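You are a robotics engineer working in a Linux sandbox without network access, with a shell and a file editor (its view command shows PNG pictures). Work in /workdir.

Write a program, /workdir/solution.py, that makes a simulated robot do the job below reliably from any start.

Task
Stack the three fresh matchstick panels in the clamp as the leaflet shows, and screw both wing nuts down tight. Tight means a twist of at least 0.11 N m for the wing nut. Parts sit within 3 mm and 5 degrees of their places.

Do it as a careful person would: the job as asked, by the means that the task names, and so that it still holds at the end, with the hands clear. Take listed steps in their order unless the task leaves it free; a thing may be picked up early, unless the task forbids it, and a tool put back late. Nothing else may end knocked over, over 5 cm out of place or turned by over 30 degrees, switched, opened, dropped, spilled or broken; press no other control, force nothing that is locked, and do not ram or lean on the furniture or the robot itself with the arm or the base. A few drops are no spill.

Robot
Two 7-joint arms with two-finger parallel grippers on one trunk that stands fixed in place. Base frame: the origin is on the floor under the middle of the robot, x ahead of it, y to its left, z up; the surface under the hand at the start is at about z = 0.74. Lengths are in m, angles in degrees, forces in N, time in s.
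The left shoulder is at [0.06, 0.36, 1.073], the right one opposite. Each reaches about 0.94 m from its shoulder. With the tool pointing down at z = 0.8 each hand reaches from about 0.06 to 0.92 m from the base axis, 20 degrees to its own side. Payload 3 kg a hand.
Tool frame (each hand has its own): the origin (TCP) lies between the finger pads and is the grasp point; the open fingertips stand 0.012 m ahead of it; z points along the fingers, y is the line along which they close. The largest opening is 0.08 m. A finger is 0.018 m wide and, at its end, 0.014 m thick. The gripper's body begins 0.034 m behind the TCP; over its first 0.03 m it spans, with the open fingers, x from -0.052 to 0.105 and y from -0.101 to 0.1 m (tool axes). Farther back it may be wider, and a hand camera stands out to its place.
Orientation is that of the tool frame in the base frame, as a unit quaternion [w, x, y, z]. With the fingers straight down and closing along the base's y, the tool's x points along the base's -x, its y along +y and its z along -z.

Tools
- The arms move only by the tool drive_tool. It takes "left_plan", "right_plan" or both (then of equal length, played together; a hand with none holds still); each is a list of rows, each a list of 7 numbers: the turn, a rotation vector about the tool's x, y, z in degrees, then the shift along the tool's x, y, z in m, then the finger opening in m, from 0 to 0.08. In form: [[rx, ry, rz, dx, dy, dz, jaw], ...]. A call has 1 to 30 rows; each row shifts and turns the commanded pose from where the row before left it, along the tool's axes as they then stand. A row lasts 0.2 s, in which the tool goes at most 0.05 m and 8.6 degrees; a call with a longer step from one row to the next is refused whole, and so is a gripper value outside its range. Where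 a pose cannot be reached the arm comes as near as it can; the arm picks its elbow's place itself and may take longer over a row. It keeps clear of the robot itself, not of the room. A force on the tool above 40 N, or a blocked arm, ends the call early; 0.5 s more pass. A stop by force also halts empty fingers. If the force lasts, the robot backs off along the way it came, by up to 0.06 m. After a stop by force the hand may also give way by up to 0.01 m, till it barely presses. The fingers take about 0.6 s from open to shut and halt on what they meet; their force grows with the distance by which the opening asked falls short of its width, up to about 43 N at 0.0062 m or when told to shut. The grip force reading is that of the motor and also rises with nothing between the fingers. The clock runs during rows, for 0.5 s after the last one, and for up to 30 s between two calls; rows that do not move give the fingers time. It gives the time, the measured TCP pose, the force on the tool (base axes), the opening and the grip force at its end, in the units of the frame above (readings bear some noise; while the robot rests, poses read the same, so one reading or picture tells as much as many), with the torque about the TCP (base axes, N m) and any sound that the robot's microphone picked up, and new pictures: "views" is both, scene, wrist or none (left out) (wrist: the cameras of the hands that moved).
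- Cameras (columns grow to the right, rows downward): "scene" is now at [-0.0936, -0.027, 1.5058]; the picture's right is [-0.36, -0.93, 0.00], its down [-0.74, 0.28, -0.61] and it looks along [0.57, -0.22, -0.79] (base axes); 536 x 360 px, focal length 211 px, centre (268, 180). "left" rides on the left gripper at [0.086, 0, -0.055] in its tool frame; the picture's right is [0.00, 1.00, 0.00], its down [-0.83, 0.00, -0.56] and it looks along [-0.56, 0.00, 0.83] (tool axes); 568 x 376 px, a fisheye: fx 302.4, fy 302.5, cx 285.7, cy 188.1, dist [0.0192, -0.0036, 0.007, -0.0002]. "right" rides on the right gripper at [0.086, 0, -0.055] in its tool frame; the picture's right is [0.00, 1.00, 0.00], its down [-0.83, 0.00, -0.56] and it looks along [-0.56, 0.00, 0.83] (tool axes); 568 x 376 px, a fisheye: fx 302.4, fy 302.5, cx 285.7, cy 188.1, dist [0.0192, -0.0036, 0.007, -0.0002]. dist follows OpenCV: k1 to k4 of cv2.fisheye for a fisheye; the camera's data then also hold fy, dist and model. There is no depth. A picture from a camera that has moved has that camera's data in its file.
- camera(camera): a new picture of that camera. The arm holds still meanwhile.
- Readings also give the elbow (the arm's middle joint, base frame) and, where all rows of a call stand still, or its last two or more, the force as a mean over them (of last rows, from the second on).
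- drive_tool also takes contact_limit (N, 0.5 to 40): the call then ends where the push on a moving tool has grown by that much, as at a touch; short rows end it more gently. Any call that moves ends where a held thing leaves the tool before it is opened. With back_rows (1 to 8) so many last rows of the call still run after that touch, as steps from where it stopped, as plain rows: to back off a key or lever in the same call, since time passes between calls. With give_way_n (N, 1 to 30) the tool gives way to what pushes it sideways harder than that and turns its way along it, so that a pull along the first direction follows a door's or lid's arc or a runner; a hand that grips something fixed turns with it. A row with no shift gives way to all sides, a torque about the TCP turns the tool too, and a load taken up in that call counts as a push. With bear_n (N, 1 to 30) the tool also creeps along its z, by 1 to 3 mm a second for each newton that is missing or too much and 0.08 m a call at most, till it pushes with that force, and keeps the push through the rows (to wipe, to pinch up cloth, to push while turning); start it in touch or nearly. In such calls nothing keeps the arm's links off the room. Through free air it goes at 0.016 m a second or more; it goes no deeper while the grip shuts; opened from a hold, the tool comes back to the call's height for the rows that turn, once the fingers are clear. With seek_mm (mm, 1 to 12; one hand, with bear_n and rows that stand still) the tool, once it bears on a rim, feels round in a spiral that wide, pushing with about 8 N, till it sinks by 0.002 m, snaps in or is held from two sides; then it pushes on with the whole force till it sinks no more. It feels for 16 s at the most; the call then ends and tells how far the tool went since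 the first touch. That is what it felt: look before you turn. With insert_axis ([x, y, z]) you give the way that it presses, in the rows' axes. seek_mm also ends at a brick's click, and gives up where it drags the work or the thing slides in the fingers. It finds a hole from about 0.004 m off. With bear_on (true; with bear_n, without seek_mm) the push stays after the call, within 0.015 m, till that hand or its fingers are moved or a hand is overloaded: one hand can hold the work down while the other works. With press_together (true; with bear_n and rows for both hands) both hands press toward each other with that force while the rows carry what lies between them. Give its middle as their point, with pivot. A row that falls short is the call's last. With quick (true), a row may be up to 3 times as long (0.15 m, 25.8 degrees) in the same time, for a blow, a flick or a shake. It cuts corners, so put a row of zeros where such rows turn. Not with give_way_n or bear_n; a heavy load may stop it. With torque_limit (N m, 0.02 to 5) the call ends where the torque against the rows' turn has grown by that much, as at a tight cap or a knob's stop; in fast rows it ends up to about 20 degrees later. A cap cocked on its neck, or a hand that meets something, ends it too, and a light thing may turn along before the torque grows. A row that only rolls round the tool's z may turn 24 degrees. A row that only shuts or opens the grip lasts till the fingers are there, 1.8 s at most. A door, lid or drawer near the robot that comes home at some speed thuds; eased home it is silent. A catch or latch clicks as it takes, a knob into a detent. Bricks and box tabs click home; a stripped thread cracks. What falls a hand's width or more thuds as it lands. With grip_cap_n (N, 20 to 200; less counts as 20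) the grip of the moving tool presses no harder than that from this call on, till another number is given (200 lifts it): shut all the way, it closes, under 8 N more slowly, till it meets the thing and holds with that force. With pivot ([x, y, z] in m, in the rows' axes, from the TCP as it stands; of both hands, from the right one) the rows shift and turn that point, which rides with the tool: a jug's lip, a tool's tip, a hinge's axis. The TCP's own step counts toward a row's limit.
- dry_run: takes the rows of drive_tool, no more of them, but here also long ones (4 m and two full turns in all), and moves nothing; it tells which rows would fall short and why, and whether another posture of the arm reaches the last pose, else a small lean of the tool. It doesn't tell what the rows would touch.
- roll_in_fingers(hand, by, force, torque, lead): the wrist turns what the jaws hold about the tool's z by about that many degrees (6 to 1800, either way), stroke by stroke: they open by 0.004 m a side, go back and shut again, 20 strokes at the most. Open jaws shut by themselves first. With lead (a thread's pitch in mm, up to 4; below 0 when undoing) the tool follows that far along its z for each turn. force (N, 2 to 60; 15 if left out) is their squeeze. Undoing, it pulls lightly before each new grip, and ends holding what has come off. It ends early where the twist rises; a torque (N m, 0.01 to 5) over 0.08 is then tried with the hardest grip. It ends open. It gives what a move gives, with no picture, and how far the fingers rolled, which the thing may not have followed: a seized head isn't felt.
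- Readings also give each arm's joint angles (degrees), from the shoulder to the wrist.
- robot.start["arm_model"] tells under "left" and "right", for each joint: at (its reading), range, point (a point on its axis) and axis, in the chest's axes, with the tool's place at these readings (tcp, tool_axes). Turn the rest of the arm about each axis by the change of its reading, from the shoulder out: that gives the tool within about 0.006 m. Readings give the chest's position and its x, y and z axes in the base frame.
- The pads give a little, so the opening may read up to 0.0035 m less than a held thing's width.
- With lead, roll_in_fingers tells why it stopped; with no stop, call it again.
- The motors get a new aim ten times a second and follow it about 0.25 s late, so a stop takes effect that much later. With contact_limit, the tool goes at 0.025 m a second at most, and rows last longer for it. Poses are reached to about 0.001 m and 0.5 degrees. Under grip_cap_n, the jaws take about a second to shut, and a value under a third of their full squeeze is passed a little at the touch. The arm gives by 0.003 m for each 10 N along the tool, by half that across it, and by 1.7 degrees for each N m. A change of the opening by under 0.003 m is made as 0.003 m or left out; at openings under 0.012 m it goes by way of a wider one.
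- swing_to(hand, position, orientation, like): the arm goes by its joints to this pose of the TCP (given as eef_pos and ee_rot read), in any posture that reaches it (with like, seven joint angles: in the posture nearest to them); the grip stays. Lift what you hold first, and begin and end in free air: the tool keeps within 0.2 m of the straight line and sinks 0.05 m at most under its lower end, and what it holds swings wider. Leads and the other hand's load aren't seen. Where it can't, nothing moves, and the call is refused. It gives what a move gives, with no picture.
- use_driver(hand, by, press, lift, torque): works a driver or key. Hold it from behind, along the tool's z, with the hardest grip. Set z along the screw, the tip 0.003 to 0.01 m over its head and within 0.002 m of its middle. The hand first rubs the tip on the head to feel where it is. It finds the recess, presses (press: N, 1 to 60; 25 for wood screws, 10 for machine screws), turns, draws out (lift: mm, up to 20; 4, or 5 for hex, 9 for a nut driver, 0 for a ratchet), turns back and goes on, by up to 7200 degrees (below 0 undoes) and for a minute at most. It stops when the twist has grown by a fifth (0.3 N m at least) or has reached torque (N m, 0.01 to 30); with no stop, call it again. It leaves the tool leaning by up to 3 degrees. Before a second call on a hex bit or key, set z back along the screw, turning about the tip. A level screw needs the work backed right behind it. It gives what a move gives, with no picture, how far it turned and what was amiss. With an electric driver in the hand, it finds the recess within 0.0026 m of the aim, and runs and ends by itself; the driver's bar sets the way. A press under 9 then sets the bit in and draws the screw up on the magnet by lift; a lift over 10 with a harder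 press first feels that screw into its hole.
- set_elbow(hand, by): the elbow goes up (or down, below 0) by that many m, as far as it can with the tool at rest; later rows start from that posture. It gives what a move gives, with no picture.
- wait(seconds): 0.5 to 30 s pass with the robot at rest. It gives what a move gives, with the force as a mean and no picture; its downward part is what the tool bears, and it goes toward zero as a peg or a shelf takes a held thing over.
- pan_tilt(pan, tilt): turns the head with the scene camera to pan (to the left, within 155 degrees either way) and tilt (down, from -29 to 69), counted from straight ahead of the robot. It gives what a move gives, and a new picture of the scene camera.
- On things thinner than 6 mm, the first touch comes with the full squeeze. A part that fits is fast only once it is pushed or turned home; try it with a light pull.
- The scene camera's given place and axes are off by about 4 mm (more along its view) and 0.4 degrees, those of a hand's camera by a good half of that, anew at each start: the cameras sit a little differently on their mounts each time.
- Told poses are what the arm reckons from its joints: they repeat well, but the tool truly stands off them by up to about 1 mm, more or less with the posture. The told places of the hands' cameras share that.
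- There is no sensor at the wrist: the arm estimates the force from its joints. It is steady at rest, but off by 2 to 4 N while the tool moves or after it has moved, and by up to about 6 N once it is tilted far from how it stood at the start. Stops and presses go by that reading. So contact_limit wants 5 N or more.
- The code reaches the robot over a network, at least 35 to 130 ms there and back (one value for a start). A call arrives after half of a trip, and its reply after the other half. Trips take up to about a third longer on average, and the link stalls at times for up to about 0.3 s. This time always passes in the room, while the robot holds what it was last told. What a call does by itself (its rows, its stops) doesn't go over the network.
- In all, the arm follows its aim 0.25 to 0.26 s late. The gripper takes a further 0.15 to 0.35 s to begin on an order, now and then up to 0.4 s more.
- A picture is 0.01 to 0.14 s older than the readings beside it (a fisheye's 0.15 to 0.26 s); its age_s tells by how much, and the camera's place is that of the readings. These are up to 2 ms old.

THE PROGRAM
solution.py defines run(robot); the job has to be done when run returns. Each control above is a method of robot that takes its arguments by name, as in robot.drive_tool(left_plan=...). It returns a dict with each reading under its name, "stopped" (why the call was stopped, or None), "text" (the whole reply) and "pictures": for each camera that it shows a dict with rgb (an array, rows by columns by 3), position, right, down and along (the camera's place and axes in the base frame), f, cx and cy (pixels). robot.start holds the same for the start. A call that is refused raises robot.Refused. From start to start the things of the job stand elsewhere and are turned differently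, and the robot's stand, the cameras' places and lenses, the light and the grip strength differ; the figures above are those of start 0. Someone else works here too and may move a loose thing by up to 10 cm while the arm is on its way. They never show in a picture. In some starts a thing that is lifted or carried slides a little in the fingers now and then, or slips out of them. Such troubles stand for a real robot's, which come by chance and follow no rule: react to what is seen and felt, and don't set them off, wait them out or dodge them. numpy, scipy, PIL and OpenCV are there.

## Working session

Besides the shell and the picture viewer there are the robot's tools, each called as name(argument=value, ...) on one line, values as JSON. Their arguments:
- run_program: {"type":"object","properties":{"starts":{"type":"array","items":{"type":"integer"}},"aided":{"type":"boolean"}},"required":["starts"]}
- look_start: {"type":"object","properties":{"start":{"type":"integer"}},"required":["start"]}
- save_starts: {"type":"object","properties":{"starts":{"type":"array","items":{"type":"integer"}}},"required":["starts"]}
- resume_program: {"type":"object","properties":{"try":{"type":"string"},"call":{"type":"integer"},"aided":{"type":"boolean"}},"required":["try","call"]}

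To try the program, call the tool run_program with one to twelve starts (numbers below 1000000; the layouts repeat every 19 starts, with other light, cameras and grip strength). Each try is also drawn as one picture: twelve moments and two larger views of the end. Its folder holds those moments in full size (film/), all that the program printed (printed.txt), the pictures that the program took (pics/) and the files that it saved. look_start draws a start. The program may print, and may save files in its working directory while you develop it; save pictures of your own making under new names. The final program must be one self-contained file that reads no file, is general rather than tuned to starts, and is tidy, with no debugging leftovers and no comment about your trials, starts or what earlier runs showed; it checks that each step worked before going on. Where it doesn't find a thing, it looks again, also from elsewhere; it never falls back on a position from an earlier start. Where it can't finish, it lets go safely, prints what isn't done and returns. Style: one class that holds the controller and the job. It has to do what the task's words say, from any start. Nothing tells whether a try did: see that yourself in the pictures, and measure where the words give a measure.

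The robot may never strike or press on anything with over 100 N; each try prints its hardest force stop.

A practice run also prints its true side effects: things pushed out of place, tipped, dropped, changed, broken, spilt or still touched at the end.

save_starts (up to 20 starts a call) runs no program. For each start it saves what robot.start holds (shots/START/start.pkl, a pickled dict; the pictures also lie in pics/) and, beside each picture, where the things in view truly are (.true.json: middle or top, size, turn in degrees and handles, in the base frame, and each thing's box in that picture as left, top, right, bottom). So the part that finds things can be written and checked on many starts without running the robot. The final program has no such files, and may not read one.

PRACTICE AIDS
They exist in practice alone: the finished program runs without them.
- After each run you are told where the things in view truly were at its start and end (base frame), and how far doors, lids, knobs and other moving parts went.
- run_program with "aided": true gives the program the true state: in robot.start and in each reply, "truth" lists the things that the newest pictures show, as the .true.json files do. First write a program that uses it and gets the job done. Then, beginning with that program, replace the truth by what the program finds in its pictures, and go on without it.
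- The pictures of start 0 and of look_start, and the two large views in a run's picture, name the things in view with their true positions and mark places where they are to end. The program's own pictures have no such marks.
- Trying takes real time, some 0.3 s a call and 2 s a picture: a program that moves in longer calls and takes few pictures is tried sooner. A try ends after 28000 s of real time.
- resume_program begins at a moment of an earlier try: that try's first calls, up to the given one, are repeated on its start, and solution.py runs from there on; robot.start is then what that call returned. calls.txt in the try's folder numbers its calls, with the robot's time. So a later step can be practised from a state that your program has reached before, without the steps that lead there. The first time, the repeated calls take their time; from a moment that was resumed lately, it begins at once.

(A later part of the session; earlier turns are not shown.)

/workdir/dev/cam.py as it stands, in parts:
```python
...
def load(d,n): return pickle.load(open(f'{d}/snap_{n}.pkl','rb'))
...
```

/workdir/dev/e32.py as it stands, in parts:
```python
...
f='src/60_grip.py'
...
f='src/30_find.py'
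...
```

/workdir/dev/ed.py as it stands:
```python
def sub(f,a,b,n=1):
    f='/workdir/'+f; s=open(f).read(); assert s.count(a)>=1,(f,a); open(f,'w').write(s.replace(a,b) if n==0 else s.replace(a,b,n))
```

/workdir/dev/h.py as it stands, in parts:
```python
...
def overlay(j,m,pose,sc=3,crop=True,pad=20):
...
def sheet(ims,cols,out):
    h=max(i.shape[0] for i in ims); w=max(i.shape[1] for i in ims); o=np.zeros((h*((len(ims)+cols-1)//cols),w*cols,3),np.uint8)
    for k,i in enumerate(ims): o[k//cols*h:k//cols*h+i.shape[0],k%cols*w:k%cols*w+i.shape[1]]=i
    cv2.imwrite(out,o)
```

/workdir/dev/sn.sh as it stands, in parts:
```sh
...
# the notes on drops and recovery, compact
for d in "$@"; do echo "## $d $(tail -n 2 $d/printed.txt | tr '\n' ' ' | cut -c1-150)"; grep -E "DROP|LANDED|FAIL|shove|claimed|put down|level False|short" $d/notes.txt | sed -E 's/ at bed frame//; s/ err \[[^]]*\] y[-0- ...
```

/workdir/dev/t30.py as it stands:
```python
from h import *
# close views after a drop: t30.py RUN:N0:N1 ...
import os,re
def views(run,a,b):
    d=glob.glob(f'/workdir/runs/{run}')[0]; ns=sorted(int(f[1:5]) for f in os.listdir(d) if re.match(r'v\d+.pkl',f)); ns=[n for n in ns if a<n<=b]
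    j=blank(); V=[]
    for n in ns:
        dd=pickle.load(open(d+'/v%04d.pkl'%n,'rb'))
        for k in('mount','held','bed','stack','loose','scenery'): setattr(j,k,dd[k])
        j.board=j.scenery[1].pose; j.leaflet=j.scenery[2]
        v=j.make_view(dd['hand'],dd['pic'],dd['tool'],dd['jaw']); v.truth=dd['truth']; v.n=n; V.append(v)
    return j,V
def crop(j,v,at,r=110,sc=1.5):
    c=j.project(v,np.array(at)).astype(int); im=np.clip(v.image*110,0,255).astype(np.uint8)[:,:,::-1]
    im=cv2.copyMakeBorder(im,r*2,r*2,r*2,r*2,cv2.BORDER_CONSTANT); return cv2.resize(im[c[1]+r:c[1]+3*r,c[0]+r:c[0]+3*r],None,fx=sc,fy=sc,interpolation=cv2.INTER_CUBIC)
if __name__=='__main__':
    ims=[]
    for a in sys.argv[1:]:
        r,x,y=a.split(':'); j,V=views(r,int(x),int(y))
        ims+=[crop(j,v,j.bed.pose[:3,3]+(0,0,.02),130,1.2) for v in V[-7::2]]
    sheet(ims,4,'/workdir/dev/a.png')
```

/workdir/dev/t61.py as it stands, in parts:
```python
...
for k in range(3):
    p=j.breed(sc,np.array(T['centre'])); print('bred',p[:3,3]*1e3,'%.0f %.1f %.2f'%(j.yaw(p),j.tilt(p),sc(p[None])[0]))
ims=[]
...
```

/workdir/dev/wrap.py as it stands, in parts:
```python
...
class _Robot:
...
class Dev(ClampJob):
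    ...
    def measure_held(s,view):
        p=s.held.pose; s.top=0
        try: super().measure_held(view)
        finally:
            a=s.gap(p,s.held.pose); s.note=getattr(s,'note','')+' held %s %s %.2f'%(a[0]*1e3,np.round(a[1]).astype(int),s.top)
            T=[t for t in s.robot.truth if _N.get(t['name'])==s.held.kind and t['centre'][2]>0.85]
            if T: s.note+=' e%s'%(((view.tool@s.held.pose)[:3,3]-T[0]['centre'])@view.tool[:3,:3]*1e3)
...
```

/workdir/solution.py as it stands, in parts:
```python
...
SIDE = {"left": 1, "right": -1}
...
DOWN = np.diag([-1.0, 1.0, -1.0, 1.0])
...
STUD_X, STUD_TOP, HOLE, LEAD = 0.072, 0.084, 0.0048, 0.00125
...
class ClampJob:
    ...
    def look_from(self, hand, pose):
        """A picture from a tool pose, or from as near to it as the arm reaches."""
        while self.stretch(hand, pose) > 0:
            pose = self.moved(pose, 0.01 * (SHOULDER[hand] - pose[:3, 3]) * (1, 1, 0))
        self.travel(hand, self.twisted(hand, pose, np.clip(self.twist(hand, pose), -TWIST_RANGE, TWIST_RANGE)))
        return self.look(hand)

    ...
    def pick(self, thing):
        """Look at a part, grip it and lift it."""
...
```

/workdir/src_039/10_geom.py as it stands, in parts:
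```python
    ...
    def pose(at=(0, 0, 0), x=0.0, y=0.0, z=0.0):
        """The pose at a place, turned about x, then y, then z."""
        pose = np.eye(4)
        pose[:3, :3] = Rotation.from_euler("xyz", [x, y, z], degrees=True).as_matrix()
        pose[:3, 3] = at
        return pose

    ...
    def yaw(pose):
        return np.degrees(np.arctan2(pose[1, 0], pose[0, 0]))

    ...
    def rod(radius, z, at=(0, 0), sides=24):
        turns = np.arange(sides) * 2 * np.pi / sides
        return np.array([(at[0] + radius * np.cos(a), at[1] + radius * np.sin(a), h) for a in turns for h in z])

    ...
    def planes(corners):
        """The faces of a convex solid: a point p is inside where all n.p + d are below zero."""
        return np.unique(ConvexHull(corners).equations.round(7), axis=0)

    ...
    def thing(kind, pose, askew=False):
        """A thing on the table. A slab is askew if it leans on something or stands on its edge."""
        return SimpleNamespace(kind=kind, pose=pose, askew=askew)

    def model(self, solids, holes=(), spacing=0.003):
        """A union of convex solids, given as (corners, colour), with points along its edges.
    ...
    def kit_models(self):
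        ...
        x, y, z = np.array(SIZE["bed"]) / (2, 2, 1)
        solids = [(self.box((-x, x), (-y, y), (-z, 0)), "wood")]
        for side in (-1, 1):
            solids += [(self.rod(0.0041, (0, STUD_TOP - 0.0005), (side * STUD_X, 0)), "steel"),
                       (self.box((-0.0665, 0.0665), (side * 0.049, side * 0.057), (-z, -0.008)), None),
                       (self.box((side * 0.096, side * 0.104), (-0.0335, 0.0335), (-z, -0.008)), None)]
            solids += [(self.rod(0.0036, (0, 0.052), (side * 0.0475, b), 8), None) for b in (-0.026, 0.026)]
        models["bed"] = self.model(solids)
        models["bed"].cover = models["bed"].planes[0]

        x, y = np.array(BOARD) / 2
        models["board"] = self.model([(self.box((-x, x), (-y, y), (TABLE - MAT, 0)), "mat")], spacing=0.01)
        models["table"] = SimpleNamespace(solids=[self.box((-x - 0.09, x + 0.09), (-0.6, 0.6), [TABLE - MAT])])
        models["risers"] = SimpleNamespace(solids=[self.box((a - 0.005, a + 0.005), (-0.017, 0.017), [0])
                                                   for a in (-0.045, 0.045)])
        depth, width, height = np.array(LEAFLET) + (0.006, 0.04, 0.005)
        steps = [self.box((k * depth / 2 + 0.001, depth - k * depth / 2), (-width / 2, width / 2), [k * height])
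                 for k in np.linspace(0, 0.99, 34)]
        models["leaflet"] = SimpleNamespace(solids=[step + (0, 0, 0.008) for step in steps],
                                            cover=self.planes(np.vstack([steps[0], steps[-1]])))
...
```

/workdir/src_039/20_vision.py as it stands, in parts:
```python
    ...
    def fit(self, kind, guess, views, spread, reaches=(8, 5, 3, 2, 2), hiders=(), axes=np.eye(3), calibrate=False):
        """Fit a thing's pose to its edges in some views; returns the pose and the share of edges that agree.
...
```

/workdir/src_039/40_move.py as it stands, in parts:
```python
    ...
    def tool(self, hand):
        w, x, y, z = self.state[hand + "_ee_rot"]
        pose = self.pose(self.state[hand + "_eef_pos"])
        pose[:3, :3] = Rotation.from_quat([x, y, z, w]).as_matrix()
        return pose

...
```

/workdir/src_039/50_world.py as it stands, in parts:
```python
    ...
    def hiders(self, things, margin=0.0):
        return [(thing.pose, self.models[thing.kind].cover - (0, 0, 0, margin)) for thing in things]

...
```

run_program(starts=[3003,3006,3008,3010,3013,3016,3017,3018], aided=true)

```text
start 3003: the program ran to its end; ended at 1745 s after 1050 calls; force stops 0; side effects: none; picture: runs/039_start3003/film.png
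truly, at the start (base frame, m): fresh panel middle [0.664, 0.115, 0.766], turned -90.0 degrees; caul middle [0.584, -0.36, 0.767], turned -90.0 degrees; fresh panel middle [0.574, 0.115, 0.766], turned -90.0 degrees; caul middle [0.494, -0.36, 0.767], turned -90.0 degrees; fresh panel middle [0.484, 0.115, 0.766], turned -90.0 degrees; clamp beam middle [0.726, -0.446, 0.761], turned -135.0 degrees; collar middle [0.509, -0.114, 0.757], turned 174.0 degrees; collar middle [0.717, -0.086, 0.757], turned -157.0 degrees; wing nut middle [0.394, -0.142, 0.748], turned -71.0 degrees; wing nut middle [0.675, -0.189, 0.762], turned 127.0 degrees; clamp bed middle [0.589, -0.12, 0.803], turned -90.0 degrees; clamp kit board middle [0.574, -0.12, 0.751], turned -90.0 degrees; clamp kit leaflet middle [0.88, -0.108, 0.873], turned -86.0 degrees
truly, at the end (base frame, m): fresh panel middle [0.589, -0.12, 0.808], turned -90.0 degrees; caul middle [0.589, -0.12, 0.8], turned -90.0 degrees; fresh panel middle [0.59, -0.12, 0.774], turned -90.0 degrees; caul middle [0.59, -0.121, 0.782], turned -90.0 degrees; fresh panel middle [0.588, -0.121, 0.791], turned -90.0 degrees; clamp beam middle [0.589, -0.12, 0.821], turned 90.0 degrees; collar middle [0.59, -0.047, 0.836], turned -128.0 degrees; collar middle [0.588, -0.192, 0.836], turned -128.0 degrees; wing nut middle [0.589, -0.048, 0.852], turned -145.0 degrees; wing nut middle [0.589, -0.192, 0.852], turned 4.0 degrees; rubbing cork middle [0.419, -0.682, 0.771], turned -90.0 degrees; burnisher middle [0.489, -0.682, 0.779], turned -90.0 degrees; wax tin middle [0.419, -0.762, 0.76], turned -90.0 degrees; stain bottle middle [0.564, -0.682, 0.778], turned -90.0 degrees; oil bottle middle [0.497, -0.762, 0.775], turned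 -90.0 degrees; wax brush middle [0.569, -0.762, 0.785], turned -90.0 degrees
Setback: the caul slipped in the fingers.
Setback: the fingers missed the nut.
Setback: the panel didn't go down on the stack.
The stack is clamped and both wing nuts are tight.
calls 1050 pics 186 real 1692

start 3006: the program ran to its end; ended at 1820 s after 1169 calls; force stops 0; side effects: none; picture: runs/039_start3006/film.png
truly, at the start (base frame, m): fresh panel middle [0.664, 0.015, 0.766], turned -90.0 degrees; caul middle [0.584, -0.46, 0.767], turned -90.0 degrees; fresh panel middle [0.574, 0.015, 0.766], turned -90.0 degrees; caul middle [0.494, -0.46, 0.767], turned -90.0 degrees; fresh panel middle [0.484, 0.015, 0.766], turned -90.0 degrees; clamp beam middle [0.685, -0.354, 0.761], turned -82.0 degrees; collar middle [0.428, -0.248, 0.757], turned -84.0 degrees; collar middle [0.484, -0.096, 0.757], turned -171.0 degrees; wing nut middle [0.692, -0.154, 0.762], turned -24.0 degrees; wing nut middle [0.439, -0.346, 0.762], turned -61.0 degrees; clamp bed middle [0.589, -0.22, 0.803], turned -90.0 degrees; clamp kit board middle [0.574, -0.22, 0.751], turned -90.0 degrees
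truly, at the end (base frame, m): fresh panel middle [0.589, -0.221, 0.79], turned -90.0 degrees; caul middle [0.589, -0.221, 0.781], turned -90.0 degrees; fresh panel middle [0.589, -0.221, 0.773], turned -91.0 degrees; caul middle [0.589, -0.22, 0.799], turned -90.0 degrees; fresh panel middle [0.589, -0.22, 0.807], turned -90.0 degrees; clamp beam middle [0.589, -0.22, 0.82], turned 90.0 degrees; collar middle [0.589, -0.148, 0.834], turned -78.0 degrees; collar middle [0.588, -0.292, 0.835], turned 137.0 degrees; wing nut middle [0.59, -0.148, 0.85], turned -139.0 degrees; wing nut middle [0.589, -0.292, 0.851], turned -80.0 degrees; rubbing cork middle [0.419, -0.782, 0.771], turned -90.0 degrees; burnisher middle [0.489, -0.782, 0.779], turned -90.0 degrees; stain bottle middle [0.564, -0.782, 0.778], turned -90.0 degrees; wax tin middle [0.419, -0.862, 0.76], turned -90.0 degrees; oil bottle middle [0.497, -0.862, 0.775], turned -90.0 degrees; wax brush middle [0.569, -0.862, 0.785], turned -90.0 degrees
Setback: the panel didn't go down on the stack.
Setback: the beam didn't go down on the stack.
The stack is clamped and both wing nuts are tight.
calls 1169 pics 193 real 1752

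start 3008: the program ran to its end; ended at 2324 s after 1246 calls; force stops 0; side effects: none; picture: runs/039_start3008/film.png
truly, at the start (base frame, m): fresh panel middle [0.664, 0.165, 0.766], turned -90.0 degrees; caul middle [0.584, -0.31, 0.767], turned -90.0 degrees; fresh panel middle [0.574, 0.165, 0.766], turned -90.0 degrees; caul middle [0.494, -0.31, 0.767], turned -90.0 degrees; fresh panel middle [0.484, 0.165, 0.766], turned -90.0 degrees; clamp beam middle [0.739, -0.323, 0.759], turned 179.0 degrees; collar middle [0.512, -0.136, 0.757], turned 102.0 degrees; collar middle [0.75, -0.187, 0.745], turned 34.0 degrees; wing nut middle [0.398, -0.028, 0.748], turned -84.0 degrees; wing nut middle [0.68, -0.072, 0.762], turned -116.0 degrees; clamp bed middle [0.589, -0.07, 0.803], turned -90.0 degrees; clamp kit board middle [0.574, -0.07, 0.751], turned -90.0 degrees; clamp kit leaflet middle [0.886, -0.055, 0.873], turned -97.0 degrees
truly, at the end (base frame, m): fresh panel middle [0.589, -0.07, 0.808], turned -90.0 degrees; caul middle [0.588, -0.07, 0.8], turned -90.0 degrees; fresh panel middle [0.59, -0.07, 0.774], turned -90.0 degrees; caul middle [0.588, -0.071, 0.782], turned -90.0 degrees; fresh panel middle [0.588, -0.07, 0.791], turned -90.0 degrees; clamp beam middle [0.589, -0.071, 0.821], turned -90.0 degrees; collar middle [0.588, 0.002, 0.836], turned 128.0 degrees; collar middle [0.589, -0.142, 0.836], turned 60.0 degrees; wing nut middle [0.589, -0.142, 0.852], turned -147.0 degrees; wing nut middle [0.589, 0.002, 0.852], turned 174.0 degrees; rubbing cork middle [0.419, -0.632, 0.771], turned -90.0 degrees; burnisher middle [0.489, -0.632, 0.779], turned -90.0 degrees; wax tin middle [0.419, -0.712, 0.76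], turned -90.0 degrees; oil bottle middle [0.497, -0.712, 0.775], turned -90.0 degrees; stain bottle middle [0.564, -0.632, 0.778], turned -90.0 degrees; wax brush middle [0.569, -0.712, 0.785], turned -90.0 degrees
Setback: the panel slipped in the fingers.
Setback: there was no room to grip the panel.
Setback: the panel sits badly in the fingers.
Setback: the caul slipped in the fingers.
Setback: the nut slipped in the fingers.
Setback: there was no room to grip the nut.
Setback: there was no room to grip the nut.
The stack is clamped and both wing nuts are tight.
calls 1246 pics 221 real 2158

start 3010: the program ran to its end; ended at 1171 s after 724 calls; force stops 0; side effects: none; picture: runs/039_start3010/film.png
truly, at the start (base frame, m): fresh panel middle [0.564, 0.165, 0.766], turned -90.0 degrees; caul middle [0.484, -0.31, 0.767], turned -90.0 degrees; fresh panel middle [0.474, 0.165, 0.766], turned -90.0 degrees; caul middle [0.394, -0.31, 0.767], turned -90.0 degrees; fresh panel middle [0.384, 0.165, 0.766], turned -90.0 degrees; clamp beam middle [0.574, -0.31, 0.761], turned -90.0 degrees; collar middle [0.328, -0.12, 0.757], turned 154.0 degrees; collar middle [0.613, 0.015, 0.757], turned -95.0 degrees; wing nut middle [0.387, -0.035, 0.762], turned 132.0 degrees; wing nut middle [0.435, 0.059, 0.762], turned 121.0 degrees; clamp kit leaflet middle [0.779, -0.101, 0.873], turned -84.0 degrees; clamp bed middle [0.489, -0.07, 0.803], turned -90.0 degrees; clamp kit board middle [0.474, -0.07, 0.751], turned -90.0 degrees
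truly, at the end (base frame, m): fresh panel middle [0.488, -0.07, 0.808], turned -91.0 degrees; caul middle [0.489, -0.07, 0.8], turned -90.0 degrees; fresh panel middle [0.489, -0.07, 0.774], turned -90.0 degrees; caul middle [0.489, -0.07, 0.782], turned -90.0 degrees; fresh panel middle [0.488, -0.069, 0.791], turned -90.0 degrees; clamp beam middle [0.488, -0.07, 0.821], turned -90.0 degrees; collar middle [0.49, 0.002, 0.836], turned 151.0 degrees; collar middle [0.488, -0.141, 0.836], turned -176.0 degrees; wing nut middle [0.489, 0.002, 0.852], turned 160.0 degrees; wing nut middle [0.489, -0.142, 0.852], turned 10.0 degrees; burnisher middle [0.389, -0.632, 0.779], turned -90.0 degrees; rubbing cork middle [0.319, -0.632, 0.771], turned -90.0 degrees; stain bottle middle [0.464, -0.632, 0.778], turned -90.0 degrees; wax brush middle [0.469, -0.712, 0.785], turned -90.0 degrees; oil bottle middle [0.397, -0.712, 0.775], turned -90.0 degrees; wax tin middle [0.319, -0.712, 0.76], turned -90.0 degrees
The stack is clamped and both wing nuts are tight.
calls 724 pics 108 real 1171

start 3013: the program ran to its end; ended at 1127 s after 701 calls; force stops 1, the hardest at 40 N; side effects: none; picture: runs/039_start3013/film.png
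truly, at the start (base frame, m): fresh panel middle [0.564, 0.015, 0.766], turned -90.0 degrees; caul middle [0.484, -0.46, 0.767], turned -90.0 degrees; fresh panel middle [0.474, 0.015, 0.766], turned -90.0 degrees; caul middle [0.394, -0.46, 0.767], turned -90.0 degrees; fresh panel middle [0.384, 0.015, 0.766], turned -90.0 degrees; clamp beam middle [0.572, -0.439, 0.761], turned -105.0 degrees; collar middle [0.405, -0.295, 0.757], turned -7.0 degrees; collar middle [0.348, -0.254, 0.757], turned -40.0 degrees; wing nut middle [0.333, -0.134, 0.762], turned -36.0 degrees; wing nut middle [0.311, -0.417, 0.75], turned 67.0 degrees; clamp bed middle [0.489, -0.22, 0.803], turned -90.0 degrees; clamp kit board middle [0.474, -0.22, 0.751], turned -90.0 degrees; clamp kit leaflet middle [0.767, -0.203, 0.873], turned -96.0 degrees
truly, at the end (base frame, m): fresh panel middle [0.488, -0.222, 0.773], turned -90.0 degrees; caul middle [0.49, -0.221, 0.782], turned 90.0 degrees; fresh panel middle [0.489, -0.219, 0.808], turned -90.0 degrees; caul middle [0.489, -0.221, 0.799], turned -90.0 degrees; fresh panel middle [0.489, -0.221, 0.79], turned -90.0 degrees; clamp beam middle [0.489, -0.219, 0.82], turned -90.0 degrees; collar middle [0.488, -0.291, 0.835], turned 9.0 degrees; collar middle [0.489, -0.148, 0.835], turned -23.0 degrees; wing nut middle [0.489, -0.148, 0.851], turned -24.0 degrees; wing nut middle [0.489, -0.292, 0.851], turned 168.0 degrees; burnisher middle [0.389, -0.782, 0.779], turned -90.0 degrees; rubbing cork middle [0.319, -0.782, 0.771], turned -90.0 degrees; stain bottle middle [0.464, -0.782, 0.778], turned -90.0 degrees; wax brush middle [0.469, -0.862, 0.785], turned -90.0 degrees; oil bottle middle [0.397, -0.862, 0.775], turned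 -90.0 degrees; wax tin middle [0.319, -0.862, 0.76], turned -90.0 degrees
The stack is clamped and both wing nuts are tight.
calls 701 pics 98 real 1204

start 3016: the program ran to its end; ended at 1214 s after 705 calls; force stops 0; side effects: none; picture: runs/039_start3016/film.png
truly, at the start (base frame, m): fresh panel middle [0.564, 0.115, 0.766], turned -90.0 degrees; caul middle [0.484, -0.36, 0.767], turned -90.0 degrees; fresh panel middle [0.474, 0.115, 0.766], turned -90.0 degrees; caul middle [0.394, -0.36, 0.767], turned -90.0 degrees; fresh panel middle [0.384, 0.115, 0.766], turned -90.0 degrees; clamp beam middle [0.629, -0.416, 0.76], turned -8.0 degrees; collar middle [0.312, 0.157, 0.745], turned -47.0 degrees; collar middle [0.609, -0.11, 0.757], turned 137.0 degrees; wing nut middle [0.588, -0.181, 0.762], turned -2.0 degrees; wing nut middle [0.61, -0.053, 0.762], turned 130.0 degrees; clamp kit leaflet middle [0.782, -0.12, 0.873], turned -100.0 degrees; clamp bed middle [0.489, -0.12, 0.803], turned -90.0 degrees; clamp kit board middle [0.474, -0.12, 0.751], turned -90.0 degrees
truly, at the end (base frame, m): fresh panel middle [0.489, -0.12, 0.79], turned -90.0 degrees; caul middle [0.488, -0.119, 0.781], turned -90.0 degrees; fresh panel middle [0.489, -0.121, 0.773], turned -90.0 degrees; caul middle [0.489, -0.119, 0.799], turned -90.0 degrees; fresh panel middle [0.489, -0.119, 0.807], turned -91.0 degrees; clamp beam middle [0.489, -0.121, 0.82], turned 90.0 degrees; collar middle [0.488, -0.192, 0.835], turned -167.0 degrees; collar middle [0.489, -0.048, 0.834], turned -101.0 degrees; wing nut middle [0.489, -0.192, 0.851], turned -56.0 degrees; wing nut middle [0.489, -0.048, 0.85], turned -129.0 degrees; burnisher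 middle [0.389, -0.682, 0.779], turned -90.0 degrees; rubbing cork middle [0.319, -0.682, 0.771], turned -90.0 degrees; stain bottle middle [0.464, -0.682, 0.778], turned -90.0 degrees; wax brush middle [0.469, -0.762, 0.785], turned -90.0 degrees; oil bottle middle [0.397, -0.762, 0.775], turned -90.0 degrees; wax tin middle [0.319, -0.762, 0.76], turned -90.0 degrees
The stack is clamped and both wing nuts are tight.
calls 705 pics 108 real 1234

start 3017: the program ran to its end; ended at 1173 s after 721 calls; force stops 1, the hardest at 40 N; side effects: none; picture: runs/039_start3017/film.png
truly, at the start (base frame, m): fresh panel middle [0.664, 0.115, 0.766], turned -90.0 degrees; caul middle [0.584, -0.36, 0.767], turned -90.0 degrees; fresh panel middle [0.574, 0.115, 0.766], turned -90.0 degrees; caul middle [0.494, -0.36, 0.767], turned -90.0 degrees; fresh panel middle [0.484, 0.115, 0.766], turned -90.0 degrees; clamp beam middle [0.708, -0.446, 0.761], turned -60.0 degrees; collar middle [0.402, -0.181, 0.745], turned -23.0 degrees; collar middle [0.476, -0.205, 0.757], turned 101.0 degrees; wing nut middle [0.431, -0.314, 0.762], turned -32.0 degrees; wing nut middle [0.672, -0.03, 0.762], turned -105.0 degrees; clamp bed middle [0.589, -0.12, 0.803], turned -90.0 degrees; clamp kit board middle [0.574, -0.12, 0.751], turned -90.0 degrees; clamp kit leaflet middle [0.861, -0.088, 0.873], turned -86.0 degrees
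truly, at the end (base frame, m): fresh panel middle [0.59, -0.12, 0.773], turned -90.0 degrees; caul middle [0.589, -0.121, 0.782], turned -90.0 degrees; fresh panel middle [0.589, -0.119, 0.808], turned -90.0 degrees; caul middle [0.59, -0.12, 0.799], turned -90.0 degrees; fresh panel middle [0.589, -0.12, 0.79], turned -90.0 degrees; clamp beam middle [0.59, -0.12, 0.82], turned -90.0 degrees; collar middle [0.59, -0.048, 0.835], turned 57.0 degrees; collar middle [0.589, -0.192, 0.835], turned 104.0 degrees; wing nut middle [0.589, -0.048, 0.851], turned 166.0 degrees; wing nut middle [0.589, -0.192, 0.851], turned 22.0 degrees; rubbing cork middle [0.419, -0.682, 0.771], turned -90.0 degrees; burnisher middle [0.489, -0.682, 0.779], turned -90.0 degrees; wax tin middle [0.419, -0.762, 0.76], turned -90.0 degrees; stain bottle middle [0.564, -0.682, 0.778], turned -90.0 degrees; oil bottle middle [0.497, -0.762, 0.775], turned -90.0 degrees; wax brush middle [0.569, -0.762, 0.785], turned -90.0 degrees
The stack is clamped and both wing nuts are tight.
calls 721 pics 108 real 1188

start 3018: the program ran to its end; ended at 1147 s after 651 calls; force stops 0; side effects: none; picture: runs/039_start3018/film.png
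truly, at the start (base frame, m): fresh panel middle [0.664, 0.165, 0.766], turned -90.0 degrees; caul middle [0.584, -0.31, 0.767], turned -90.0 degrees; fresh panel middle [0.574, 0.165, 0.766], turned -90.0 degrees; caul middle [0.494, -0.31, 0.767], turned -90.0 degrees; fresh panel middle [0.484, 0.165, 0.766], turned -90.0 degrees; clamp beam middle [0.674, -0.31, 0.761], turned -90.0 degrees; collar middle [0.45, -0.026, 0.757], turned -153.0 degrees; collar middle [0.696, -0.104, 0.757], turned 104.0 degrees; wing nut middle [0.438, -0.278, 0.762], turned 80.0 degrees; wing nut middle [0.454, 0.04, 0.762], turned -4.0 degrees; clamp bed middle [0.589, -0.07, 0.803], turned -90.0 degrees; clamp kit board middle [0.574, -0.07, 0.751], turned -90.0 degrees; clamp kit leaflet middle [0.869, -0.082, 0.873], turned -89.0 degrees
truly, at the end (base frame, m): fresh panel middle [0.589, -0.07, 0.773], turned -90.0 degrees; caul middle [0.589, -0.071, 0.799], turned -90.0 degrees; fresh panel middle [0.589, -0.069, 0.79], turned -90.0 degrees; caul middle [0.588, -0.071, 0.782], turned -90.0 degrees; fresh panel middle [0.589, -0.07, 0.808], turned -90.0 degrees; clamp beam middle [0.589, -0.07, 0.82], turned -90.0 degrees; collar middle [0.588, -0.141, 0.835], turned -142.0 degrees; collar middle [0.589, 0.001, 0.835], turned 34.0 degrees; wing nut middle [0.589, 0.002, 0.851], turned -170.0 degrees; wing nut middle [0.589, -0.142, 0.851], turned -22.0 degrees; rubbing cork middle [0.419, -0.632, 0.771], turned -90.0 degrees; burnisher middle [0.489, -0.632, 0.779], turned -90.0 degrees; wax tin middle [0.419, -0.712, 0.76], turned -90.0 degrees; oil bottle middle [0.497, -0.712, 0.775], turned -90.0 degrees; stain bottle middle [0.564, -0.632, 0.778], turned -90.0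 degrees; wax brush middle [0.569, -0.712, 0.785], turned -90.0 degrees
Setback: the beam slipped in the fingers.
The stack is clamped and both wing nuts are tight.
calls 651 pics 98 real 1197
```

```bash
cd /workdir/runs; for s in 3003 3006 3008 3010 3013 3016 3017 3018; do echo "$s: $(grep -E "== put|level|sink short" 039_start$s/notes.txt | sed -E 's/.*== putting on a (.).*/|\1/; s/.*tilt ([0-9.]+) share 0?([0-9.]+) .*truetilt ([0-9]+).*/\1(\3)/; s/.*sink short ([0-9]+).*/s\1/' | tr '\n' ' ' | sed 's/(0)//g; s/(180)//g' | cut -c1-330)"; done; for s in 3013 3017; do grep -E -B2 -A1 "stopped.*(40|overload|above)" 039_start$s/log.txt | grep -v "changed by" | cut -c1-330| head -5; done
```

```text
3003: |p 1.8 2.9 2.0 2.2(1) 1.7 3.4 2.3 2.3 2.7 2.2 0.9(1) 1.3(1) 0.8 |c 0.3 0.3 0.3 |p 0.5(1) 3.9(1) 2.9 2.9 1.1 3.7 2.9(1) 1.3 1.3 0.3 |c 0.2 0.2 0.4 |p 0.5(1) 1.8 0.5 |b 3.1(3) 0.3 0.2 0.4 |c 1.1(1) |c 0.8 |n s13 |n s14 
3006: |p 2.0 2.8 1.8 2.8 1.8 3.1 1.7 3.3 1.6 3.0 2.6 2.2 1.6 3.0 1.8 2.8 2.0 3.5 2.0 2.8 2.8(2) 0.3 2.5 1.2 1.9 0.5 |c 0.1 0.2 0.2 |p 0.9(1) 3.9(1) 1.8(4) 7.7 1.0 1.9 0.2 |c 0.5 0.3 0.2 |p 0.5 1.1 0.5 |b 2.5(3) 2.2(2) 2.0(2) 6.2(6) 2.5(3) 2.8(3) 2.4(2) 2.9(3) 0.1 0.3 0.4 |c 0.8 |c 0.7 |n s8 |n s8 
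3008: |p 2.5(1) 1.7(1) 2.6(1) 1.8(1) 2.4(1) 1.0(1) 2.2(1) 2.1(1) 1.5(1) 2.1(1) 1.7(1) 1.6(1) 0.3(1) |c 0.1 0.4 0.2 |p 3.3 0.3 0.9(1) 0.1 |c 0.3 0.2 0.2 |p 0.8 0.8 0.4 |b 0.5(1) 0.5(1) 0.9 |c 0.7 |c 0.2 |n s9 |n s14 
3010: |p 2.3 2.8(1) 0.2 3.0 0.8(1) 3.3(1) 2.7(1) 0.2(1) 0.3(1) 1.1(1) |c 0.4 0.4 0.8 |p 0.5(1) 0.2(1) 1.5 |c 0.2 0.2 0.5 |p 2.9 0.9(1) 4.1(1) 0.3 0.5 0.3(1) |b 0.2 0.2 0.4 |c 0.6 |c 0.3 |n s15 |n s10 
3013: |p 1.9 3.4 3.7(1) 1.7 2.8 1.1 0.7 1.1 |c 0.1 1.3 0.0 |p 1.3(1) 0.6(1) 0.8 |c 0.3 0.1 0.2 |p 0.3 0.1 0.1 |b 0.1 0.2 0.1 |c 0.5 |c 0.2 |n s9 |n s9 
3016: |p s11 1.9(1) 2.4(1) 2.4(1) 2.3(1) 1.5 0.7 0.9 |c 0.2 0.3(1) 0.8 |p 0.8(1) 1.3(1) 1.3 |c 0.4 0.4 0.0 |p 0.4 0.5 0.5 |b 0.3 0.7 0.1 |c 0.3(1) |c 6.6(2) |n s9 |n s9 
3017: |p 1.9(1) 3.0(1) 2.1(1) 0.9(1) 1.5(1) 0.2 |c 0.4 0.5 0.6 |p 0.5(1) 3.4(1) 2.2(1) 0.1 3.2 2.4 2.8 0.4 0.7 1.3 |c 0.5 0.5 0.2 |p 0.6 1.0 0.3 |b 0.2 0.6 0.1 |c 0.2 |c 0.4 |n s14 |n s9 
3018: |p 0.5 0.7 0.3 |c 0.4 0.4 0.3 |p 0.3 1.0(1) 1.4(1) |c 0.2 0.2 0.4 |p 1.5 1.9 0.1 |b 0.0 0.0 0.5 |c 0.8 |c 0.8 |n s8 |n s15 
556 camera 91
      lower; last share 0.91
557 r 16 {'contact_limit': 8} [0.3107, -0.4177, 0.7644] F [-0.9, -0.4, -1.6] T [0.19, 0.03, -0.27] w 0.0618 j [-107  -31  122  -57] 866.6 stopped in row 16 (right hand): the force on the tool passed its limit at 40 N (the readings are from after the stop); the commanded pose is now the measured one 
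558 r 1 {'grip_cap_n': 20} [0.3106, -0.4176, 0.7645] F [-1.1, -0.5, -1.4] T [0.18, 0.01, -0.27] w 0.0388 j [-107  -31  122  -57] 868.4  
570 l 1 {'grip_cap_n': 20} [0.5894, -0.1914, 0.8597] F [2.9, 0.8, 1.8] T [0.02, 0.3, -0.15] w 0.0173 j [48 54 -2 68] 861.5  
571 l 15 {'torque_limit': 0.35} [0.5894, -0.1911, 0.8596] F [1.5, -0.7, 0.7] T [0.28, 0.14, -0.18] w 0.0173 j [  29   58   27 -100] 866.7  
572 l 1 {} [0.5891, -0.1918, 0.8605] F [1.2, 0.8, 0.3] T [-0.05, 0.17, -0.08] w 0.0509 j [  29   58   27 -100] 867.6 stopped in row 1 (left hand): the force on the tool passed its limit at 40 N (the readings are from after the stop); the commanded pose is now the measured one 
573 l 1 {} [0.5897, -0.1902, 0.8571] F [2.1, 1.0, 2.6] T [-0.06, 0.25, -0.08] w 0.0564 j [  29   58   27 -100] 869.7  
```

```bash
cd /workdir/runs; sed -n '/putting on a beam/,/putting on a collar/p' 039_start3006/notes.txt | sed -E 's/ e\[[^]]*\]//g; s/beam \([^)]*\)//; s/ +/ /g' | grep -v stock | cut -c1-150 | sed -n '2,9p;20,32p'; grep -E "^\[5[45][0-9]\]" 039_start3013/notes.txt | cut -c1-140; awk '$1>=562 && $1<=578' 039_start3017/log.txt | grep -E "^[0-9]+ [lr] " | cut -c1-135 | sed -n '3,11p'
```

```text
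[652] examined r y97.8 t0 err [0.5 0.4 0. ] y-0.2 truetilt 0 score 0.95
[653] grip r cost 3.0 w42 open64 pitch0 lean0 twist-129 z765.5
[666] held [-0.6 -0.2 0.1] [0 0 0] 0.99 held [0.2 0.1 0.2] [0 0 0] 0.99 bed [3.5 0.1 0. ] -1.39 0.66
[685] level False tilt 2.5 share 0.99 y-91.8 t2 err [-0.4 0.4 0.1] y0.2 truetilt 3
[692] held [-0.1 0.1 -1. ] [ 0 -2 0] 0.97 held [-0.1 0. 0.3] [1 0 0] 0.99 bed [0.3 0.1 0. ] -0.21 0.67
[706] level False tilt 2.2 share 0.94 y-91.7 t2 err [0.1 0.5 0.4] y0.3 truetilt 2
[713] held [ 0.3 0.2 -0.6] [ 0 -2 0] 0.91 held [-0.1 -0.5 3.4] [0 2 0] 0.98 bed [-0.1 -0. 0. ] 0.04 0.68
[727] level True tilt 2.0 share 0.94 y-91.7 t2 err [0.4 0.1 0.3] y0.3 truetilt 2
[823] put down y-92.1 t0 err [-0.5 -0.6 0. ] y-0.1 truetilt 0
[871] examined r y87.8 t0 err [ 0.6 -0.1 0. ] y-0.2 truetilt 0 score 0.97
[872] grip r cost 0.0 w42 open64 pitch0 lean0 twist55 z775.5
[885] held [-0.3 -0.2 -0.4] [0 0 0] 0.98 held [-0.1 0.2 0.4] [0 0 0] 0.99 bed [-2.5 0.3 0. ] 2.06 0.70
[893] level True tilt 0.1 share 0.99 y89.8 t0 err [ 0.3 -0.1 0.6] y-0.2 truetilt 0
[896] level True tilt 0.3 share 0.99 y89.8 t0 err [0.6 0.8 0.4] y-0.2 truetilt 0
[899] level True tilt 0.4 share 0.93 y89.9 t0 err [0.4 0.1 0.1] y-0.1 truetilt 0
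[901] == putting on a collar t 1297.4 real 1189
[547] examined r nut (311 -417 750) y66.9 t0 err [-0.1  0.1  0.5] y-0.1 truetilt 0 score 0.92
[548] grip r cost 1.4 w40 open62 pitch0 lean0 twist-55 z764.5
564 l 9 {} [0.5902, -0.1911, 0.8609] F [1.3, 0.5, -0.5] T [0.03, 0.09, -0.1] w 0.0564 j [48 54 -2 69] 848.2  
565 l 1 {'grip_cap_n': 20} [0.5899, -0.1911, 0.8609] F [1.5, 1.7, -0.2] T [-0.08, 0.09, -0.09] w 0.017 j [48 54 -2 68] 850.8  
566 l 15 {'torque_limit': 0.35} [0.5892, -0.1912, 0.8602] F [-2.5, 0.1, 2.1] T [0.17, 0.2, -0.1] w 0.017 j [  29   58   27 -100] 854.4 
567 l 1 {} [0.5901, -0.1912, 0.8601] F [0.6, 0.9, 0.7] T [-0.03, 0.13, -0.12] w 0.0562 j [  29   58   27 -100] 855.6  
568 l 1 {} [0.5898, -0.1912, 0.86] F [0.4, 0.5, 0.3] T [0.01, 0.08, -0.16] w 0.0562 j [ 29  57  27 -99] 856.4  
569 l 9 {} [0.5897, -0.1909, 0.8593] F [1.7, 1.0, 0.7] T [-0.03, 0.24, -0.16] w 0.0562 j [48 54 -2 68] 858.8  
570 l 1 {'grip_cap_n': 20} [0.5894, -0.1914, 0.8597] F [2.9, 0.8, 1.8] T [0.02, 0.3, -0.15] w 0.0173 j [48 54 -2 68] 861.5  
571 l 15 {'torque_limit': 0.35} [0.5894, -0.1911, 0.8596] F [1.5, -0.7, 0.7] T [0.28, 0.14, -0.18] w 0.0173 j [  29   58   27 -100] 866
572 l 1 {} [0.5891, -0.1918, 0.8605] F [1.2, 0.8, 0.3] T [-0.05, 0.17, -0.08] w 0.0509 j [  29   58   27 -100] 867.6 stopped in row 1 (
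```

```bash
cd /workdir/dev; cat > t64.py <<'E'
from t30 import *
# the bed's fit in the two views that end at call N: t64 RUN N ...
ims=[]
for a in sys.argv[1:]:
    r,n=a.split(':'); n=int(n); d='/workdir/runs/'+r; ns=sorted(int(f[1:5]) for f in os.listdir(d) if re.match(r'v\d+.pkl',f)); k=ns.index(n)
    j,V=views(r,ns[k-2],n); H=pickle.load(open(d+'/v%04d.pkl'%ns[k+1],'rb'))['held']
    for v in V: v.hiders+=j.hiders([j.thing(H.kind,v.tool@H.pose)])
    T=[t for t in V[-1].truth if 'bed' in t['name']][0]; p,sh=j.fit('bed',j.bed.pose,V,(0.002,0.002,0.002,0,0,1),hiders=j.hiders(j.stack))
    print(a,T['centre'],T['yaw'],j.bed.pose[:3,3]*1e3,'%.1f'%j.yaw(j.bed.pose),p[:3,3]*1e3,'%.1f %.2f'%(j.yaw(p),sh),H.pose[:3,3]*1e3)
    ims+=[overlay(j,m,p,420) for m in j.dbg[0]]
sheet(ims,4,'a.png')
E
python3 t64.py 039_start3006:666 037_start8:419
```

```text
039_start3006:666 [0.589, -0.22, 0.803] -90.0 [ 588.04 -220.27  770.35] -90.1 [ 591.55 -220.14  769.48] -91.5 0.67 [-11.53  -0.14   4.7 ]
037_start8:419 [0.489, -0.07, 0.803] -90.0 [489.64 -69.69 769.95] -90.7 [486.32 -68.59 772.14] -89.1 0.56 [-12.57   0.43   7.65]
```

View /workdir/dev/a.png

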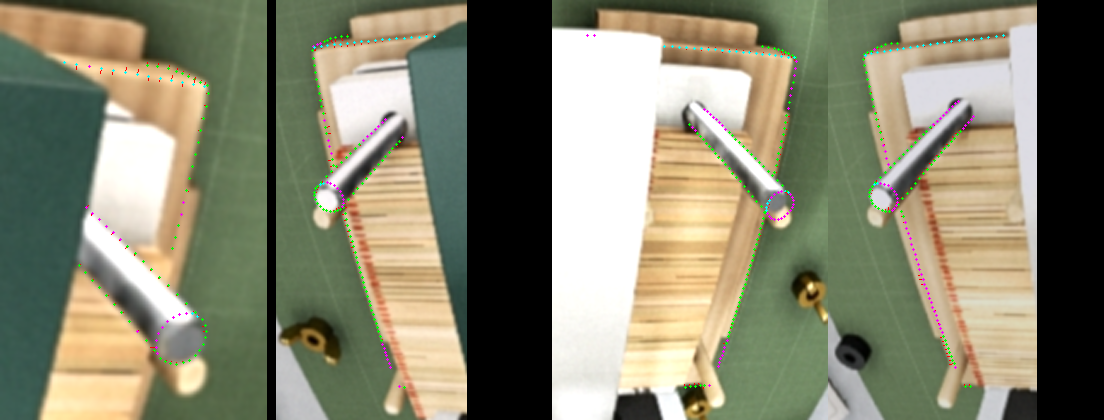

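```bash
cd /workdir; cat > dev/e6.py <<'E'
from ed import sub
sub('src/10_geom.py','''        models["bed"].cover = models["bed"].planes[0]
''','''        models["bed"].cover = models["bed"].planes[0]
        models["studs"] = self.model([(self.rod(0.0041, (0.035, STUD_TOP - 0.001), (side * STUD_X, 0)), "steel")
                                      for side in (-1, 1)], spacing=0.002)
''')
E
cd dev; python3 e6.py; cd ..; ls runs/039_start3006/state* | tail -12 | tr '\n' ' '; cat > dev/x2.py <<'E'
def run(robot):
    j=Dev(_Robot(robot)); j.__dict__.update(_p.load(open('/workdir/runs/039_start3006/state%04d.pkl'%N0,'rb')))
    j.pick([t for t in j.loose if t.kind=='beam'][-1]); hand=j.held.hand
    over = j.bed.pose @ j.pose((0, 0, 0.135), z=90 - 90 * SIDE[hand]) @ DOWN
    for along,side in ((0.04,0.07),(0,0.075),(0,0.085),(0,0.095),(-0.008,0.085),(0.01,0.09)):
        V=[]
        for k in (-1,1):
            V.append(j.look_from(hand,over @ j.pose((along, k*side, 0)))); j.measure_held(V[-1])
        out=[]
        for m in ('bed','studs'):
            p,sh=j.fit(m,j.bed.pose,V,(0.002,0.002,0.002,0,0,1),hiders=j.hiders(j.stack)); out+=[p[:3,3]*1e3,'%.2f %.2f'%(j.yaw(p),sh)]
        print(j.robot.n,along,side,*out,[int((m.points[:,0]>0).sum()) for m in j.dbg[0]],[int((m.points[:,0]<0).sum()) for m in j.dbg[0]])
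E
N=$(grep "== putting on a beam" runs/039_start3006/notes.txt | head -1 | tr -d '[' | cut -d']' -f1); echo $N; (cat src/*.py dev/wrap.py; echo "N0=$N"; cat dev/x2.py) > solution.py
```

```text
runs/039_start3006/state0401.pkl runs/039_start3006/state0437.pkl runs/039_start3006/state0541.pkl runs/039_start3006/state0591.pkl runs/039_start3006/state0643.pkl runs/039_start3006/state0901.pkl runs/039_start3006/state0929.pkl runs/039_start3006/state0957.pkl runs/039_start3006/state0982.pkl runs/039_start3006/state1053.pkl runs/039_start3006/state1077.pkl runs/039_start3006/state1149.pkl 643
```

resume_program(try="039_start3006", call=643, aided=true)

```text
start 3006: the program ran to its end; ended at 1005 s after 53 calls; force stops 0; side effects: clamp beam is still touched; picture: runs/040_start3006/film.png
truly, at the start (base frame, m): fresh panel middle [0.664, 0.015, 0.766], turned -90.0 degrees; caul middle [0.584, -0.46, 0.767], turned -90.0 degrees; fresh panel middle [0.574, 0.015, 0.766], turned -90.0 degrees; caul middle [0.494, -0.46, 0.767], turned -90.0 degrees; fresh panel middle [0.484, 0.015, 0.766], turned -90.0 degrees; clamp beam middle [0.685, -0.354, 0.761], turned -82.0 degrees; collar middle [0.428, -0.248, 0.757], turned -84.0 degrees; collar middle [0.484, -0.096, 0.757], turned -171.0 degrees; wing nut middle [0.692, -0.154, 0.762], turned -24.0 degrees; wing nut middle [0.439, -0.346, 0.762], turned -61.0 degrees; clamp bed middle [0.589, -0.22, 0.803], turned -90.0 degrees; clamp kit board middle [0.574, -0.22, 0.751], turned -90.0 degrees
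truly, at the end (base frame, m): fresh panel middle [0.59, -0.221, 0.791], turned -90.0 degrees; caul middle [0.59, -0.221, 0.782], turned -90.0 degrees; fresh panel middle [0.589, -0.222, 0.774], turned -90.0 degrees; caul middle [0.59, -0.221, 0.8], turned -90.0 degrees; fresh panel middle [0.589, -0.221, 0.809], turned -90.0 degrees; clamp beam middle [0.499, -0.219, 0.898], turned 90.0 degrees; collar middle [0.428, -0.248, 0.757], turned -84.0 degrees; collar middle [0.484, -0.096, 0.757], turned -171.0 degrees; wing nut middle [0.692, -0.154, 0.762], turned -24.0 degrees; wing nut middle [0.439, -0.346, 0.762], turned -61.0 degrees; clamp bed middle [0.589, -0.22, 0.803], turned -90.0 degrees; clamp kit board middle [0.574, -0.22, 0.751], turned -90.0 degrees; clamp kit leaflet middle [0.883, -0.136, 0.873], turned -94.0 degrees
23 0.04 0.07 [ 591.5 -220.2  769.6] -91.46 0.65 [ 589.3 -220.1  770. ] -89.71 0.71 [63, 72] [0, 0]
29 0 0.075 [ 589.6 -220.2  769.8] -90.04 0.79 [ 589.5 -220.2  770.1] -90.03 0.66 [72, 72] [10, 43]
35 0 0.085 [ 589.4 -220.1  769.8] -89.94 0.78 [ 589.4 -220.1  770.2] -89.96 0.66 [83, 83] [48, 70]
41 0 0.095 [ 589.5 -220.3  770.4] -90.01 0.77 [ 589.5 -220.3  770.6] -90.01 0.66 [83, 83] [70, 70]
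47 -0.008 0.085 [ 589.5 -220.1  769.9] -89.96 0.76 [ 589.5 -220.1  770.4] -89.95 0.64 [84, 84] [71, 71]
53 0.01 0.09 [ 589.7 -220.   770.2] -89.98 0.81 [ 589.6 -220.1  770.3] -90.06 0.63 [84, 84] [42, 70]
```

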